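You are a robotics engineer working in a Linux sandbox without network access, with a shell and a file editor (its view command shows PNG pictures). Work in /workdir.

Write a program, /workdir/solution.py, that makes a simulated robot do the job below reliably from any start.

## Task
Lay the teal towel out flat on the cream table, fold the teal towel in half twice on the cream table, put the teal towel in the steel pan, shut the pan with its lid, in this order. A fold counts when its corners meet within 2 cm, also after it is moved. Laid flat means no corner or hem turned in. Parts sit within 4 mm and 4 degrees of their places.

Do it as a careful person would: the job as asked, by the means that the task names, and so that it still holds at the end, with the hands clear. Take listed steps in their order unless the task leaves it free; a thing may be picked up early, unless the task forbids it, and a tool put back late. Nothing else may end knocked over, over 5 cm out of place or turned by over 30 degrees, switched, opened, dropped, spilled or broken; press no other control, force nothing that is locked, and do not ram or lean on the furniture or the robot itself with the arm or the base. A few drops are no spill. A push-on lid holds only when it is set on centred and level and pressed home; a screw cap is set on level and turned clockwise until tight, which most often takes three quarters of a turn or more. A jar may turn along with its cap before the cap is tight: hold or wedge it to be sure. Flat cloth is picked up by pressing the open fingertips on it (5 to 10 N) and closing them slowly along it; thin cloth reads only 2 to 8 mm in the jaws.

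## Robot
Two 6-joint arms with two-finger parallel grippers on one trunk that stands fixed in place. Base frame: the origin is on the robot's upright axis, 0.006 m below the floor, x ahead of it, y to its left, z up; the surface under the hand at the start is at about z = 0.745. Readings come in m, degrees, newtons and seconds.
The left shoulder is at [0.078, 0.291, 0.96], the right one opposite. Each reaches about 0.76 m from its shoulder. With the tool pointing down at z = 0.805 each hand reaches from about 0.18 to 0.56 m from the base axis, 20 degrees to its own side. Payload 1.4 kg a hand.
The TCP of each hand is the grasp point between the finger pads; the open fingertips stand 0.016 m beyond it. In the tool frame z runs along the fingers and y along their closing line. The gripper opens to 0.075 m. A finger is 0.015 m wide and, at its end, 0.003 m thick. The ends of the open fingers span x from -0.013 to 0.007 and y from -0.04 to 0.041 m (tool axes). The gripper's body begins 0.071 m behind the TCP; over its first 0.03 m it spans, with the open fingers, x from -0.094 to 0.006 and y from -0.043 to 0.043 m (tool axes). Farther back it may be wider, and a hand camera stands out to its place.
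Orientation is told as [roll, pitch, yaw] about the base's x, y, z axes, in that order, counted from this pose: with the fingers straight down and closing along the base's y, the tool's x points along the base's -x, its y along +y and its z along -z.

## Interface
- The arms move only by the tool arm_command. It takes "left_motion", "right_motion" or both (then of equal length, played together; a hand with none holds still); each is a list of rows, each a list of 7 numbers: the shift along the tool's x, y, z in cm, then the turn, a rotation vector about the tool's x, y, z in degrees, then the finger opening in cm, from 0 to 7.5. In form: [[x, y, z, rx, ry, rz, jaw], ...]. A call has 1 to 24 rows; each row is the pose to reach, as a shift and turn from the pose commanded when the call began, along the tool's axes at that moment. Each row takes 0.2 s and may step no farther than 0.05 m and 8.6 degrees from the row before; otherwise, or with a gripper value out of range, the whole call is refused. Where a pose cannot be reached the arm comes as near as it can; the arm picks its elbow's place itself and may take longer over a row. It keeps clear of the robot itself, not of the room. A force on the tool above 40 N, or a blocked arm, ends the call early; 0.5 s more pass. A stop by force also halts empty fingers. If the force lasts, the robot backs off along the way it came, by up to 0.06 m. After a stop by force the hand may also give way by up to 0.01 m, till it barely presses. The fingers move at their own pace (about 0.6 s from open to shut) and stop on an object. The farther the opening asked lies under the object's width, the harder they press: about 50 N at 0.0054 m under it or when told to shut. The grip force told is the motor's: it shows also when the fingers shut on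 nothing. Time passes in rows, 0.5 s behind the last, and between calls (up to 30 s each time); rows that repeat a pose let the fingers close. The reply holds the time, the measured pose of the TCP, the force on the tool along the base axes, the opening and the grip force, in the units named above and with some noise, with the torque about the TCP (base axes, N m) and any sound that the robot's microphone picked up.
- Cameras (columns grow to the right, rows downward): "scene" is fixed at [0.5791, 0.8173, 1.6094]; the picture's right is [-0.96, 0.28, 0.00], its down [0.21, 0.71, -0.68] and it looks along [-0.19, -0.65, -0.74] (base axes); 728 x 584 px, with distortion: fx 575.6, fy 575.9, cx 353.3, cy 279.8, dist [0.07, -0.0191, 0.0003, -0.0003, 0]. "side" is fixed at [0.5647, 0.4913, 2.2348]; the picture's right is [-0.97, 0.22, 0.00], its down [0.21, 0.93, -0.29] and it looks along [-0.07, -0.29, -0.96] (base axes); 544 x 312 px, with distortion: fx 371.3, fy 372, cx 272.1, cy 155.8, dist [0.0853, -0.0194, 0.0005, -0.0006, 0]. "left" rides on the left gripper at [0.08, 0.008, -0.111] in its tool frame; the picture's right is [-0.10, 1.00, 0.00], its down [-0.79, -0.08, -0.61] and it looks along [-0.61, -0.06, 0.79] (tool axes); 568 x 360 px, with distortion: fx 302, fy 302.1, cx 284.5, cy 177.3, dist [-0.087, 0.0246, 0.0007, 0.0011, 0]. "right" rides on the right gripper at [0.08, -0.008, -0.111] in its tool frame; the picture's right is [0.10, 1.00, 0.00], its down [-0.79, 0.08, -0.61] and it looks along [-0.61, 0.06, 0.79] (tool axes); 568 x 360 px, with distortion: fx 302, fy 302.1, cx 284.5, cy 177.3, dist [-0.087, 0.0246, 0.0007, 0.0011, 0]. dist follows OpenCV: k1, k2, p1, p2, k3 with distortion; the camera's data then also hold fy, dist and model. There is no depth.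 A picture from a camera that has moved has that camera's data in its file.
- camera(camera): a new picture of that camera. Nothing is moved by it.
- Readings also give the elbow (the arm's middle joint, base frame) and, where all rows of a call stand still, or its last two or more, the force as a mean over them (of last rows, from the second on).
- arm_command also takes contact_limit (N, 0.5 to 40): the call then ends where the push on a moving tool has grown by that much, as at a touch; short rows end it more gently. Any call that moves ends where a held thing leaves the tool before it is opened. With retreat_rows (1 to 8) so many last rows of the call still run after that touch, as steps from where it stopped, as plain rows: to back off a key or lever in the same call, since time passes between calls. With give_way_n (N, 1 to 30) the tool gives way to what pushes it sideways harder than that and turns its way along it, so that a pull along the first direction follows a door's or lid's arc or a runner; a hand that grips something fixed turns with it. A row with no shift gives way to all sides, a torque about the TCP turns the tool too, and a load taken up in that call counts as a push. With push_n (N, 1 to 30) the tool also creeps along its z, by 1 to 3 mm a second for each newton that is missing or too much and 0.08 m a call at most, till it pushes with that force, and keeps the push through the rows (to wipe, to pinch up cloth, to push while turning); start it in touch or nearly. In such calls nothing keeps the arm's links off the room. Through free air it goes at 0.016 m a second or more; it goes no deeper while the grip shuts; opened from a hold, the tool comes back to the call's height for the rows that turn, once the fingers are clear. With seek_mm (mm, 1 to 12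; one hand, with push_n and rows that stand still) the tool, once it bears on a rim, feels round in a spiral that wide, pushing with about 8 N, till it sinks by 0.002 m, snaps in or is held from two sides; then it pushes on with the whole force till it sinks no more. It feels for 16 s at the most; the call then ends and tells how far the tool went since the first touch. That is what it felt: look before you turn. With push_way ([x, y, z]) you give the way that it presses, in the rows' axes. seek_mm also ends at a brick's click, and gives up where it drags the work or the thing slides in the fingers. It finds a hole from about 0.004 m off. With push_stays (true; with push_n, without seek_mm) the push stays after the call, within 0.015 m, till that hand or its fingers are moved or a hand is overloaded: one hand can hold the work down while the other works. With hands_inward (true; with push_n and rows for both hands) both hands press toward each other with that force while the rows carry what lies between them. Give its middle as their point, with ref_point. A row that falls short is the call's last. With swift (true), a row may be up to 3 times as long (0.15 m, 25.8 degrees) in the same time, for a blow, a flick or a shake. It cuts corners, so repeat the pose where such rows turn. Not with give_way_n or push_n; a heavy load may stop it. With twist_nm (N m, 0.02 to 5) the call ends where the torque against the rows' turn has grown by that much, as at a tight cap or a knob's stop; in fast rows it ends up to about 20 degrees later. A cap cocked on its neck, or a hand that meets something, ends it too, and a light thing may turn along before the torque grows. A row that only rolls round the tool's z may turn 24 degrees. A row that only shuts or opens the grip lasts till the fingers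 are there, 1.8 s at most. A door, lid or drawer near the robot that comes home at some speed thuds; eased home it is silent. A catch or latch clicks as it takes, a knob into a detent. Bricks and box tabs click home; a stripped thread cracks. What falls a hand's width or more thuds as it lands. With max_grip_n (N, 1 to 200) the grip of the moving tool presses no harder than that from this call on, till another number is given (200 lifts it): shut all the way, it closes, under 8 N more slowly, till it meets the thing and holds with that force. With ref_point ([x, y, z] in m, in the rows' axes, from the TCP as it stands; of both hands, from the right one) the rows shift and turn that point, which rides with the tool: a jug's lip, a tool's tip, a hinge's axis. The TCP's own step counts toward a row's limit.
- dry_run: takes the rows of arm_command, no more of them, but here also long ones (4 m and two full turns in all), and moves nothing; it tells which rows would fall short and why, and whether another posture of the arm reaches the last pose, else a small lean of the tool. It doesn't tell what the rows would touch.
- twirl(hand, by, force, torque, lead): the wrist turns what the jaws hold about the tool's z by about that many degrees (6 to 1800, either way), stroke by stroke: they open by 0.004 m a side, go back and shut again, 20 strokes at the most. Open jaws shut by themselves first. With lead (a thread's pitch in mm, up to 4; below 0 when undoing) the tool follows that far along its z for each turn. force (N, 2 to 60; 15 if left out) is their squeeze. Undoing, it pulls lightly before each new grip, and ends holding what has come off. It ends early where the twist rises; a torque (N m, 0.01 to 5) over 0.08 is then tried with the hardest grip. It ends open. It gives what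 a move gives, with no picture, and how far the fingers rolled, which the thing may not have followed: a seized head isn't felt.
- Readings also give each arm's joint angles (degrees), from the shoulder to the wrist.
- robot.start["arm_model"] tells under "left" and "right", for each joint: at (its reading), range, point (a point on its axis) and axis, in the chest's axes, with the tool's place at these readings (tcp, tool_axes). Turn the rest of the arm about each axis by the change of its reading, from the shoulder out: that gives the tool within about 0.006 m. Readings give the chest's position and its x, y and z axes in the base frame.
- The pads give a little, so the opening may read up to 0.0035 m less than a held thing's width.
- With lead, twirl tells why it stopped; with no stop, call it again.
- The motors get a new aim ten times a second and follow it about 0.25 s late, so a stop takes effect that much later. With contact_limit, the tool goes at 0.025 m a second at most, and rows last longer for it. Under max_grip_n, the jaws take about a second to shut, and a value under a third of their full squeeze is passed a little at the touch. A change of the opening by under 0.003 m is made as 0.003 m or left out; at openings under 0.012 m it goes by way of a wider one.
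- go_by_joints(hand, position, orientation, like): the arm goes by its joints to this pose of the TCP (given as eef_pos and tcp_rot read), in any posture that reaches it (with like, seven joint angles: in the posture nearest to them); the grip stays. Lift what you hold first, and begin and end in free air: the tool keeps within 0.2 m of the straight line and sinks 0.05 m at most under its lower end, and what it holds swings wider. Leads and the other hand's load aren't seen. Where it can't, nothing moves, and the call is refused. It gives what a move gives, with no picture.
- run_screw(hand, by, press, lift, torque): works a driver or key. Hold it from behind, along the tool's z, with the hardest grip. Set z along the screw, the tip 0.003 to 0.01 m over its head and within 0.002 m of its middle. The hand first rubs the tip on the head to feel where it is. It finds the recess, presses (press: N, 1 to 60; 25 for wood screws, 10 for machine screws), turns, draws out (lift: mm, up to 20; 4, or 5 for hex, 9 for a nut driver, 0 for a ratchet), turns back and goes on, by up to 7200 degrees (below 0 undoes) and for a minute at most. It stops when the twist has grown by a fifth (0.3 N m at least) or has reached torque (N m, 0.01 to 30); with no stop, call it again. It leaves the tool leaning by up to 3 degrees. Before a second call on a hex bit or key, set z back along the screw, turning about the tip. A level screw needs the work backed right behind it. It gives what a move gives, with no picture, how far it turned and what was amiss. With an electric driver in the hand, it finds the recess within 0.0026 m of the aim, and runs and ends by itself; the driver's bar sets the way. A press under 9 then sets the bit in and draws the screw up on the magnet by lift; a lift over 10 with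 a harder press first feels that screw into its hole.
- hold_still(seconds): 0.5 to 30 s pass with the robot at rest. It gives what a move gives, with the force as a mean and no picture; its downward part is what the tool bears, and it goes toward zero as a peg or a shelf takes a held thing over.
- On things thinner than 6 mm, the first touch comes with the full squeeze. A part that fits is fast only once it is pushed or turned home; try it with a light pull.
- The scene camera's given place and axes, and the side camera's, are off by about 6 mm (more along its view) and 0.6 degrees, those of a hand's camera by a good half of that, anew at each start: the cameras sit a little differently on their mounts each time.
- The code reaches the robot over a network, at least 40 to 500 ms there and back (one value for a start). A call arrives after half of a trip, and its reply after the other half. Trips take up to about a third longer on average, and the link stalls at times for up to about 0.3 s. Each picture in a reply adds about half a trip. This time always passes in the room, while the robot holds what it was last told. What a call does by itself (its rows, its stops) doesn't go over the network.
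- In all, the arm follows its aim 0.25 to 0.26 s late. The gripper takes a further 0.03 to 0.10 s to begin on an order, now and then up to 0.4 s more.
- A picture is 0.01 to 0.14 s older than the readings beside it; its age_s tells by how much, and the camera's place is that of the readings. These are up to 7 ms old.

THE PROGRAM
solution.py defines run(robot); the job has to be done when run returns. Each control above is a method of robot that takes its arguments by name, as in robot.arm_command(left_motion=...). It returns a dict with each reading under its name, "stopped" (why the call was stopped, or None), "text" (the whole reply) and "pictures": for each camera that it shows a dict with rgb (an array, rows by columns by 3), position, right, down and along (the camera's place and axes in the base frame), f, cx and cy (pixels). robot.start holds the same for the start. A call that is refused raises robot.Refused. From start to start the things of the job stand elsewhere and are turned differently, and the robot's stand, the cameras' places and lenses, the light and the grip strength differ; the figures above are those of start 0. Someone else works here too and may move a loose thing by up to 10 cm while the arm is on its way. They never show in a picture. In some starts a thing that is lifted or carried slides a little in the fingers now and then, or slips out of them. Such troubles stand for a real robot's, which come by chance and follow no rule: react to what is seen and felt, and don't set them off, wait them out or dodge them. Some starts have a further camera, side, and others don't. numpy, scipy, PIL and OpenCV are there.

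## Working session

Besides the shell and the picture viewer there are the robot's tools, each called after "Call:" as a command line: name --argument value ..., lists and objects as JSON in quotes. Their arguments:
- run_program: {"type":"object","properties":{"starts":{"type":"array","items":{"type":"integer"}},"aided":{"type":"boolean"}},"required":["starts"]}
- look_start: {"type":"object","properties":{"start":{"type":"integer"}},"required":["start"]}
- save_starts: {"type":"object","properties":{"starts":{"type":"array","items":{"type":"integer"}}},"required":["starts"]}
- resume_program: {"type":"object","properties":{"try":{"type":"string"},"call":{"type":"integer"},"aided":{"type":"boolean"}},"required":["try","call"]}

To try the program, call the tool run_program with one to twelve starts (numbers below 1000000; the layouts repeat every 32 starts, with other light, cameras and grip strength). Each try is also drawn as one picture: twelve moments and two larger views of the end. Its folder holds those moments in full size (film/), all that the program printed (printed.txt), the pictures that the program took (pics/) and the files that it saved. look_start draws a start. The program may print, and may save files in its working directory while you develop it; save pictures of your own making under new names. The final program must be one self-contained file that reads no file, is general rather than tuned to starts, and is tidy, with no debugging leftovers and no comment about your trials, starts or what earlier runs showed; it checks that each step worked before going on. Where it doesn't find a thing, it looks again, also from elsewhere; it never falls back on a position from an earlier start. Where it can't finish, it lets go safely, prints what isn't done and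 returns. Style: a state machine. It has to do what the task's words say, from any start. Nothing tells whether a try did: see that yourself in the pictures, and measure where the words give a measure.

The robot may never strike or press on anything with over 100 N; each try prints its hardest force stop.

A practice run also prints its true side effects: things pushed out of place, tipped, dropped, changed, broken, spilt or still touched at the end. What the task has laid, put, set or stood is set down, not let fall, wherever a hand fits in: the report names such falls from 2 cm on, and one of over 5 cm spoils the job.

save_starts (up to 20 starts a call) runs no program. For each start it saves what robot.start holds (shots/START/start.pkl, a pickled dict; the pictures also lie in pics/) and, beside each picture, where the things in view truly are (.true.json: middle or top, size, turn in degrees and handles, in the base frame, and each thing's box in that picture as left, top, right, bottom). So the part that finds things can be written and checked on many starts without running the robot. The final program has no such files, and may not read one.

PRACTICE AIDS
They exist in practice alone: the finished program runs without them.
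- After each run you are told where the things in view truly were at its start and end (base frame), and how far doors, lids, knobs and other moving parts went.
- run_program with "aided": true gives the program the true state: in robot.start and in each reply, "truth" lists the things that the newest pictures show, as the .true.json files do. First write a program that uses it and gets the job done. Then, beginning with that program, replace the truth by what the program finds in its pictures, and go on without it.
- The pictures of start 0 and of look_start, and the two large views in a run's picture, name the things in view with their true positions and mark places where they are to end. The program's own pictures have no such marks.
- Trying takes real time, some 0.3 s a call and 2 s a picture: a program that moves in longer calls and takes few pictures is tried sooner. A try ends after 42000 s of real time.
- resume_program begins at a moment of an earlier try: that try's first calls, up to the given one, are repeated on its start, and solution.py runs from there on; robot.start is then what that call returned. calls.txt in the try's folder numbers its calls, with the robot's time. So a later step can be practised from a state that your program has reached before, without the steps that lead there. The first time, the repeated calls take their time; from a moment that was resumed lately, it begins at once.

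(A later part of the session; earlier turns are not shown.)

```bash
cd /workdir && cat src/30_rigid.py; cat dev/job.py dev/harness.py dev/exp_g.py dev/build.sh dev/ed.py
```

```text
# ---------------------------------------------------------------- finding the lid and the pan

@dataclass(frozen=True)
class Frame:
    """The rectangle by which a thing is seen: half sides and height over the thing's foot."""
    half: tuple
    height: float
    dark_line: bool

    def points(self, count=24):
        """Points along the sides, and the direction of the side at each."""
        corners = at_height(rectangle([0, 0], 0, self.half), self.height)
        sides = np.roll(corners, -1, axis=0) - corners
        share = np.linspace(0.04, 0.96, count)[None, :, None]
        return (corners[:, None] + share * sides[:, None]).reshape(-1, 3), np.repeat(unit(sides), count, axis=0)


FRAMES = {"lid": Frame((0.107, 0.142), 0.0025, True), "pan": Frame((0.112, 0.147), 0.060, False)}
PAN_FLOOR = Frame((0.109, 0.144), 0.003, False)
OUTER_HALF = np.array([0.115, 0.150])
TABLE_HALF = np.array([0.35, 0.64])
# Boxes that fill the things: the lid's glass and knob, and the pan's four walls.
SOLIDS = {"lid": np.array([[[-0.115, -0.150, 0], [0.115, 0.150, 0.01]], [[-0.014, -0.014, 0], [0.014, 0.014, 0.04]]]),
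          "pan": np.array([[[0.110, -0.148, 0], [0.113, 0.148, 0.06]], [[-0.113, -0.148, 0], [-0.110, 0.148, 0.06]],
                           [[-0.113, 0.145, 0], [0.113, 0.148, 0.06]], [[-0.113, -0.148, 0], [0.113, -0.145, 0.06]]])}


def plan_grid(centre, angle, reach, cell):
    """A turned square of places on the table."""
    steps = np.arange(-reach, reach, cell)
    u = heading(angle)
    return np.asarray(centre)[:2] + steps[None, :, None] * u + steps[:, None, None] * leftward(u)


def side_scores(plan, half, dark_line):
    """For each cell as the middle: how well two sides along the rows show (half: in cells)."""
    before, after = np.roll(plan, 3 if dark_line else 1, axis=0), np.roll(plan, -3 if dark_line else -1, axis=0)
    if dark_line:
        line = (np.minimum(before, after) - plan) / 0.3
    else:
        along = np.abs(np.roll(plan, 1, axis=1) - np.roll(plan, -1, axis=1))
        line = (np.abs(before - after) - 1.5 * along - 0.02) / 0.15
    line = cv2.dilate(np.nan_to_num(np.clip(line, 0, 1), nan=0.25), np.ones((2, 1), np.uint8))
    side = cv2.blur(line, (2 * half[0] - 3, 2), anchor=(-1, 0))
    return (np.roll(side, half[1], axis=0) + np.roll(side, -half[1], axis=0)) / 2


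def search_frame(picture, name, table_z, centre=(0.45, 0.0), reach=0.95, avoid=None):
    """The best place for the lid or the pan in one picture, and a score from 0 to 1."""
    frame, cell = FRAMES[name], 0.003
    grey = picture.clear_grey.copy()
    if avoid is not None:
        outline = at_height(rectangle(avoid.p, avoid.yaw, OUTER_HALF + 0.01), avoid.p[2])
        cv2.fillConvexPoly(grey, picture.project(outline).astype(np.int32), np.nan)
    grid = plan_grid(centre, 0, reach, cell)
    levels = [(frame.height, 1.0)] if frame.dark_line else [(frame.height, 0.7), (0.002, 0.3)]
    plans = [sample(grey, picture.project(at_height(grid, table_z + z)), np.nan) for z, _ in levels]
    middle, best = reach / cell, (0.0, None)
    cells = np.round(np.array(frame.half) / cell).astype(int).tolist()
    for angle in np.arange(0, 180, 3) * DEG:
        spin = cv2.getRotationMatrix2D((middle, middle), angle / DEG, 1.0)
        score = 0
        for plan, (_, weight) in zip(plans, levels):
            spun = cv2.warpAffine(plan, spin, plan.shape, borderValue=np.nan)
            score = score + weight * np.sqrt(np.abs(side_scores(spun, cells, frame.dark_line)
                                                    * side_scores(cv2.transpose(spun), cells[::-1], frame.dark_line).T))
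        _, top, _, (column, row) = cv2.minMaxLoc(score)
        if top > best[0]:
            place = level_pose(centre, table_z, angle).to_base([column * cell - reach, row * cell - reach, 0])
            best = (top, level_pose(place, table_z, angle))
    return best


@dataclass
class Sighting:
    """Where the points of a thing's frame were seen, each across its side only."""
    picture: Picture
    name: str
    points: np.ndarray
    pixels: np.ndarray
    normals: np.ndarray

    def misses(self, place, camera=None):
        return np.sum((self.picture.project(place.to_base(self.points), camera) - self.pixels) * self.normals, -1)


def sight_frame(picture, name, place, window, camera=None):
    """Look for the frame's sides within so many pixels of where they are expected."""
    frame = FRAMES[name]
    points, sides = frame.points()
    pixels = picture.project(place.to_base(points), camera)
    normals = leftward(unit(picture.project(place.to_base(points + 0.002 * sides), camera) - pixels))
    distance = length(place.to_base(points) - picture.camera.p)
    width = np.clip(picture.focal[0] * (0.005 if frame.dark_line else 0.002) / distance, 2.5, 10)[:, None]
    steps = np.arange(-window - 10, window + 10.1, 0.5)
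    across = pixels[:, None] + steps[None, :, None] * normals[:, None]
    image = picture.dark_lines if frame.dark_line else picture.clear_grey
    profile = np.mean([sample(image, across + k * leftward(normals)[:, None], np.nan) for k in (-2, 0, 2)], axis=0)
    response = profile if frame.dark_line else 8 * np.abs(np.gradient(profile, axis=1))
    ranked = np.nan_to_num(response) * (np.abs(steps) <= window) * (1 - 0.5 * np.abs(steps) / window)
    peak = np.argmax(ranked, axis=1)
    top = response[np.arange(len(peak)), peak][:, None]
    weights = np.where(np.abs(steps - steps[peak][:, None]) <= width, np.maximum(response - 0.4 * top, 0), 0)
    offset = np.sum(weights * steps, axis=1) / (np.sum(weights, axis=1) + 1e-9)
    seen = np.isfinite(offset) & (top[:, 0] > 0.15) & (ranked.max(axis=1) > 0)
    return Sighting(picture, name, points[seen], (pixels + offset[:, None] * normals)[seen], normals[seen])


def robust(misses, scale=1.0):
    """Residuals whose squares add up to a Cauchy loss."""
    return np.sign(misses) * scale * np.sqrt(np.log1p((misses / scale) ** 2))


def frame_response(picture, name, pixels, along):
    """How well a frame shows at these pixels (..., points, 2), with its sides running along."""
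    if FRAMES[name].dark_line:
        lines = cv2.GaussianBlur(np.nan_to_num(np.minimum(picture.dark_lines, 0.6), nan=0.04), (0, 0), 2.5)
        return sample(lines, pixels, 0.04).mean(axis=-1)
    down, right = np.nan_to_num(np.gradient(picture.clear_grey))
    size = np.hypot(right, down) + 1e-6
    gain = np.clip(size - 0.012, 0, 0.05) / size ** 2
    field = cv2.GaussianBlur(np.dstack([gain * (right ** 2 - down ** 2), gain * 2 * right * down]), (0, 0), 2.5)
    wanted = -np.stack([along[:, 0] ** 2 - along[:, 1] ** 2, 2 * along[:, 0] * along[:, 1]], axis=-1)
    return np.sqrt(np.maximum(np.sum(sample(field, pixels) * wanted, axis=-1), 0)).mean(axis=-1)


def visible_edges(picture, name, place):
    """Points on a thing's frame, for the pan also on its floor's border, and their sides' way in the picture."""
    points, sides = FRAMES[name].points(12)
    if name == "pan":
        floor, floor_sides = PAN_FLOOR.points(6)
        eye = place.from_base(picture.camera.p)
        at_rim = floor + (eye - floor) * (FRAMES[name].height - PAN_FLOOR.height) / (eye[2] - PAN_FLOOR.height)
        open_to_view = np.all(np.abs(at_rim[:, :2]) < FRAMES[name].half, axis=1)
        points, sides = np.vstack([points, floor[open_to_view]]), np.vstack([sides, floor_sides[open_to_view]])
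    points, further = place.to_base(points), place.to_base(points + 0.002 * sides)
    return points, unit(picture.project(further) - picture.project(points))


@dataclass
class Fix:
    """A camera's pose in a thing's axes as one picture shows it, and the covariance of its error."""
    picture: Picture
    name: str
    camera: Pose
    covariance: np.ndarray


def fix_camera(picture, name, place, doubt):
    """Find the camera's pose by a frame, if it is turned by no more than doubt (degrees) from the expected."""
    points, along = visible_edges(picture, name, place)
    steps = np.linspace(-doubt, doubt, 17) * DEG
    turns = np.array(list(itertools.product(steps, steps, steps[2:-2:2])))
    local = picture.camera.from_base(points) @ Rotation.from_rotvec(turns).as_matrix()
    scores = frame_response(picture, name, picture.project(picture.camera.to_base(local)), along)
    camera = picture.camera.nudged(np.r_[np.zeros(3), turns[np.argmax(scores)]])
    spread = np.repeat([0.005, 0.03], 3)
    for window in (9, 5, 3):
        sighting = sight_frame(picture, name, place, window, camera)
        fit = least_squares(lambda x: np.r_[robust(sighting.misses(place, camera.nudged(x * spread)), window / 4), x],
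                            np.zeros(6))
        camera = camera.nudged(fit.x * spread)
    if np.sum(np.abs(sighting.misses(place, camera)) < 1) < 30:
        return None
    slopes = fit.jac[:-6] / spread * (1.0 if FRAMES[name].dark_line else 0.5)
    return Fix(picture, name, place.inverse() @ camera, np.linalg.inv(slopes.T @ slopes + np.eye(6)))


def refine_place(pictures, name, place, windows=(6, 3, 2), free=False):
    """Fit a thing's place (if free, also its height and lean); gives it and the share of points that agree."""
    spread = np.array([0.02, 0.02, 0.01, 0.05, 0.05, 0.1] if free else [0.02, 0.02, 0, 0, 0, 0.1])
    sightings = []
    for window in windows:
        sightings = [sight_frame(picture, name, place, window) for picture in pictures]

        def residuals(x):
            moved = place.nudged(x * spread)
            return np.concatenate([robust(s.misses(moved), window / 3) for s in sightings] + [x])

        place = place.nudged(least_squares(residuals, np.zeros(6)).x * spread)
    agreeing = sum(np.sum(np.abs(s.misses(place)) < 1.5) for s in sightings)
    points = place.to_base(FRAMES[name].points()[0])
    in_view = sum(np.isfinite(sample(p.clear_grey, p.project(points), np.nan)).sum() for p in pictures)
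    return place, agreeing / max(in_view, 30)

# ======== job harness
import io as _io
JOB=None
def dbg(*a): print('    ',ROBOT.n,*[np.round(x,4).tolist() if isinstance(x,(np.ndarray,float)) else x for x in a])
def mm(v): return np.round(np.asarray(v,float)*1000).astype(int).tolist()
def true_corners(): return np.array(TRUTH['towel']['own_corners']) if 'towel' in TRUTH else np.zeros((4,3))
def truth_line():
    if 'towel' not in TRUTH: return ''
    c=true_corners()-UP*JOB.scene.table_z;d=length(c[:,None,:2]-c[None,:,:2])
    if d.max()<.08: JOB.z4=c[:,2];k=np.argsort(c[:,2]);return f"GAP {d.max()*1000:.0f} {mm(c[k]-np.r_[c[:,:2].mean(0),0])} at {mm(c[:,:2].mean(0))}"
    if max(d[1,2],d[0,3])<.06: return f"gaps {mm((c[1]-c[2])*np.sign(c[1,2]-c[2,2]))} {mm((c[0]-c[3])*np.sign(c[0,2]-c[3,2]))} at {mm(c[[1,0]])}"
    return f"open {TRUTH['towel']['lies_open']} {mm(c)}"
def err(name,place):
    if name not in TRUTH: return f"{name} {mm(place.p)} {place.yaw/DEG:.1f}"
    T=TRUTH[name];c=np.array(T.get('centre') or T['top']);h={'lid':.02,'pan':.03,'table':0}[name]
    return f"{name} err {mm(place.to_base([0,0,h])-c)} {wrap(place.yaw/DEG-T['yaw']-90*(name=='table'),180):.1f}"
def dbg_lid(tag,place,share,guess): dbg(tag,err('lid',place),f"tilt {np.arccos(min(1,place.axes[2,2]))/DEG:.1f}/{TRUTH.get('lid',{}).get('tilt')} share {share:.2f} z {mm(place.p[2]-JOB.scene.table_z)} guess",err('lid',guess))
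def dbg_shape(s): dbg('shape',mm(s.centre),f'yaw {s.yaw/DEG:.0f} area {s.outline.area:.3f}','size',mm(s.size),'w',mm(s.widths),'l',mm(s.lengths),'ang',[round(a/DEG) for a in s.angles.values()],'rag',mm(s.raggedness),'|',truth_line())
def dbg_end(tag,angle):
    if 'towel' not in TRUTH: return dbg(tag,JOB.body.opening('right'))
    ROBOT.camera(camera='right');c=true_corners()-UP*JOB.scene.table_z
    if tag=='up': JOB.order=np.argsort(JOB.z4)
    c=c[getattr(JOB,'order',np.arange(4))];w=heading(angle);d=c[:,:2]-c[:,:2].mean(0)
    dbg(tag,f"o{JOB.body.opening('right')*1000:.1f} GAP {length(d[:,None]-d).max()*1000:.0f}",mm(np.c_[d@leftward(w),-d@w,c[:,2]]))
def dbg_final():
    if 'lid' in TRUTH: L,P=TRUTH['lid'],TRUTH['pan'];dbg('LID',mm(np.array(L['centre'])-P['centre']),wrap(L['yaw']-P['yaw'],180),'tilt',L['tilt'],truth_line())
class _P(_pk.Pickler):
    def persistent_id(s,o):
        if o is ROBOT: return 'ROBOT'
        if isinstance(o,type) and globals().get(o.__name__) is o and o.__module__==Job.__module__: return o.__name__
class _U(_pk.Unpickler):
    def persistent_load(s,k): return globals()[k]
def snapshot(job):
    import zlib
    for p in job.body.lenses.values(): p.rgb=p.hidden=None
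    f=_io.BytesIO();o=job.shape and job.shape.outline
    if o: keep=o.grid,o.mask;o.grid=o.mask=None
    _P(f).dump(job)
    if o: o.grid,o.mask=keep
    with open('snaps.pkl','ab') as g: _pk.dump((ROBOT.n,zlib.compress(f.getvalue())),g)
def _wrap(name):
    fn=getattr(Job,name)
    def go(self):
        if name in globals().get('STOP_AT',()) or ROBOT.t>globals().get('MAX_T',1500): print(ROBOT.n,'stop at',name);snapshot(self);return State.DONE
        snapshot(self);print(ROBOT.n,f't{ROBOT.t:.0f}',name.upper(),[round(self.body.opening(h)*1000,1) for h in HANDS if self.body.jaw[h]<.002] or '')
        try: nxt=fn(self)
        except StepFailed as e:
            print('   FAILED at',ROBOT.n,' < '.join(f'{f.name}:{f.lineno}' for f in _tb.extract_tb(e.__traceback__)[:0:-1]));raise
        if 'after' in globals(): nxt=after(self,name,nxt)
        if name=='calibrate': dbg(*[err(n,p) for n,p in self.scene.places.items()],err('table',self.scene.table))
        if name=='clear_site': dbg('site',mm(self.site.p[:2]),round(self.site.yaw/DEG),'lid gap',mm(outside(self.site,TOWEL_HALF,border(self.scene.places['lid'].p,self.scene.places['lid'].yaw,OUTER_HALF)).min()))
        if name in('grab','take_tail','take_flap','take_hem') and 'towel' in TRUTH:
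            ROBOT.camera(camera='scene');dbg('held',*[(h[0],int(length(true_corners()-self.body.tip(h)).argmin()),mm(length(true_corners()-self.body.tip(h)).min())) for h in HANDS if self.hands.holds(h)])
        return nxt
    setattr(Job,name,go)
_loc=Scene.locate
def _locate(self,name,pictures):
    old=self.places[name];ok=_loc(self,name,pictures);share=refine_place(pictures,name,self.places[name],(2,))[1];moved=length(old.p-self.places[name].p)
    if not ok or share<.7 or moved>.008 or pictures[0].name!='scene': dbg('locate',pictures[0].name,ok,f'{share:.2f} moved',mm(moved),err(name,self.places[name]))
    return ok
Scene.locate=_locate
@logged
def run(robot):
    global JOB
    for s in State:
        if hasattr(Job,s.name.lower()): _wrap(s.name.lower())
    if 'SNAP' in globals():
        import zlib
        JOB=_U(_io.BytesIO(zlib.decompress(SNAP))).load();JOB.body.wait(.5)
        if 'tweak' in globals(): tweak(JOB)
    else: JOB=Job(robot)
    JOB.run()


# ======== development harness (not part of the final program)
import pickle as _pk, sys as _sys, time as _time, traceback as _tb
np.set_printoptions(precision=3, suppress=True, linewidth=220)
TRUTH = {}
class Logged:
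    def __init__(s, robot):
        s.r = robot; s.start = robot.start; s.Refused = robot.Refused; s.n = 0; s.t = 0
        s.f = open('calls.pkl', 'wb'); s.keep('start', {}, robot.start)
    def keep(s, name, kw, r):
        for x in r.get('truth') or []: TRUTH[x['name'].split()[-1]] = x
        s.t = r.get('t', s.t)
        c = dict(r); c['pictures'] = {k: dict(v, rgb=cv2.imencode('.png', v['rgb'])[1]) for k, v in r.get('pictures', {}).items()}
        _pk.dump((name, kw, c), s.f); s.f.flush()
        if r.get('stopped') and 'as was asked' not in r['stopped'] and not ('push_n' in kw and 'left the tool' in r['stopped']): print('   STOP', s.n, r['stopped'].split(';')[0][11:100])
        for k in r:
            if any(w in k for w in ('sound', 'short', 'heard', 'note')): print('   NOTE', s.n, k, r[k])
    def __getattr__(s, name):
        def call(**kw):
            s.n += 1; r = getattr(s.r, name)(**kw); s.keep(name, kw, r); return r
        return call
def logged(fn):
    def go(robot):
        global ROBOT
        out = _sys.stdout; _sys.stdout = open('log.txt', 'w', buffering=1); t0 = _time.time()
        try:
            ROBOT = Logged(robot); fn(ROBOT)
        except Exception:
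            _tb.print_exc(file=_sys.stdout); out.write(_tb.format_exc()[-300:])
        finally:
            print('real', round(_time.time() - t0), 'cpu', round(_time.process_time())); _sys.stdout = out
    return go

import random as _rnd
def trace(tag,out,cam='scene'):
    ROBOT.camera(camera=cam);c=true_corners()-UP*JOB.scene.table_z
    if tag=='start':
        k=np.argsort(c[:,:2]@out);r=k[:2][np.argsort(c[k[:2],2])];l=k[2:][np.argsort(-c[k[2:],2])];JOB.lay=np.r_[r,l]
    c=c[JOB.lay];tip=JOB.body.tip('left')-UP*JOB.scene.table_z
    f=lambda d:mm([-d[:2]@leftward(out),-d[:2]@out,d[2]])
    o=at_height(c[0],0)
    dbg('~'+tag,f"o{JOB.body.opening('left')*1000:.1f}",'L2',f(c[1]-o),'L3',f(c[2]-o),'L4-L3',f(c[3]-c[2]),'tip-L3',f(tip-c[2]),'L1',mm(c[0]))
def fold_again(self):
        body, hands, corners = self.body, self.hands, self.shape.corners
        out = unit(corners[1, 1] - corners[1, -1])
        inward, angle = leftward(out), bearing(out)
        V={k:_rnd.SystemRandom().choice(v) for k,v in VS.items()}
        EndGrip.TILT=V['tilt'];EndGrip.DEPTH=V['depth'];dbg('V',V)
        grip, drag = self.plan_second_fold(out)
        def right_corner(near):
            return self.outline([body.look("right")], 1.5 * CLOTH).corner(-out - inward, near, 0.1)
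        self.scene.view("right", corners[1, -1] + 0.03 * out, 0.3)
        trace('start',out,'right')
        corner, edge = hands.take_end(grip, corners[1, 1], out, 2)
        trace('grip',out,'left')
        before = right_corner(corners[1, -1])
        start = body.tip("left")[:2]
        taut = (start + out * 0.04, 0.02, angle, grip.TILT)
        hands.carry_end(grip, [(start, 0.025, angle, grip.TILT), taut], 0.5)
        depth = (edge + right_corner(before) - before - body.tip("left")[:2]) @ out
        top = (corners[1, -1] + inward * grip.FROM_CORNER + out * (drag + 0.3), 0.21, angle, 0)
        hands.carry_end(grip, [taut, (0.7 * taut[0] + 0.3 * top[0], 0.11, angle, 15), top], 0.5)
        target = corners[1, -1] + out * drag
        target = self.outline([self.scene.view("right", target, 0.3)], 1.5 * CLOTH).corner(-out - inward, target, 0.12)
        dbg("fold2", round(grip.lean/DEG), drag, "depth", mm(depth), "aside", mm((start - corner) @ inward),'target',mm(target))
        trace('top',out,'left')
        body.travel({"right": rest_posture("right", 10 * DEG)})
        goal = target + inward * ((start - corner) @ inward) + out * np.clip(depth, 0.01, 0.05)
        rt=V['rt']
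        steps=[top] + [(goal + out * way, height, angle, tilt) for way, height, tilt in ((0.12, 0.14, .4*rt), (0.04, 0.07, .8*rt), (0.005, 0.035, rt), (-V['over'], 0.02, rt))]
        goal=goal-out*V['over']
        hands.carry_end(grip, steps, 0.4);trace('down',out,'left')
        body.move({"left": [(body.aimed_pose("left").shifted(at_height(-0.02 * out, 0)), 0.045), (None, 0.045)]}, 0.25)
        trace('open',out,'left')
        steps=[(goal - out * way, height, angle, tilt) for way, height, tilt in ((0.02, 0.02, rt), (0.05, 0.024, -8), (0.05, 0.11, 0))]
        hands.carry_end(grip, steps, 0.3);trace('end',out,'left')
        EndGrip.TILT=28;EndGrip.DEPTH=.032
        self.folds, self.corner = 2, target
        return State.INSPECT
Job.fold_again=fold_again
def after(job,name,nxt):
    if name=='inspect' and nxt is State.STOW:
        job.hands.hover('right',tip_pose(at_height(job.shape.corners[1,-1]-.02*job.shape.across,job.scene.table_z),EndGrip('right',15*DEG).axes(bearing(-job.shape.along),0)))
        if ROBOT.t<REDO_T: job.folds=0;return State.GRAB
    return nxt
#!/bin/bash
cd /workdir; cat src/*.py > solution.py
if [ -n "$1" ]; then cat dev/harness.py "$@" >> solution.py; fi
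python3 -m py_compile solution.py && echo built
python3 /workdir/dev/undef.py
import glob
def F(k): return glob.glob(f'/workdir/src/{k}_*.py')[0] if isinstance(k,int) or k=='00' else '/workdir/'+k
def sub(f,a,b,n=1):
    f=F(f);s=open(f).read();assert a in s,(f,a);open(f,'w').write(s.replace(a,b,n))
def put(f,head,new):
    """replace the def/class that starts with head by new"""
    f=F(f);L=open(f).read().split('\n');k=[i for i,l in enumerate(L) if l.lstrip().startswith(head)];assert len(k)==1,(head,k);i=k[0];ind=len(L[i])-len(L[i].lstrip());j=i+1
    while j<len(L) and (not L[j].strip() or len(L[j])-len(L[j].lstrip())>ind): j+=1
    while not L[j-1].strip(): j-=1
    open(f,'w').write('\n'.join(L[:i]+new.strip('\n').split('\n')+L[j:]) if new else '\n'.join(L[:i-1]+L[j:]))
def add(f,new): open(F(f),'a').write(new)
```

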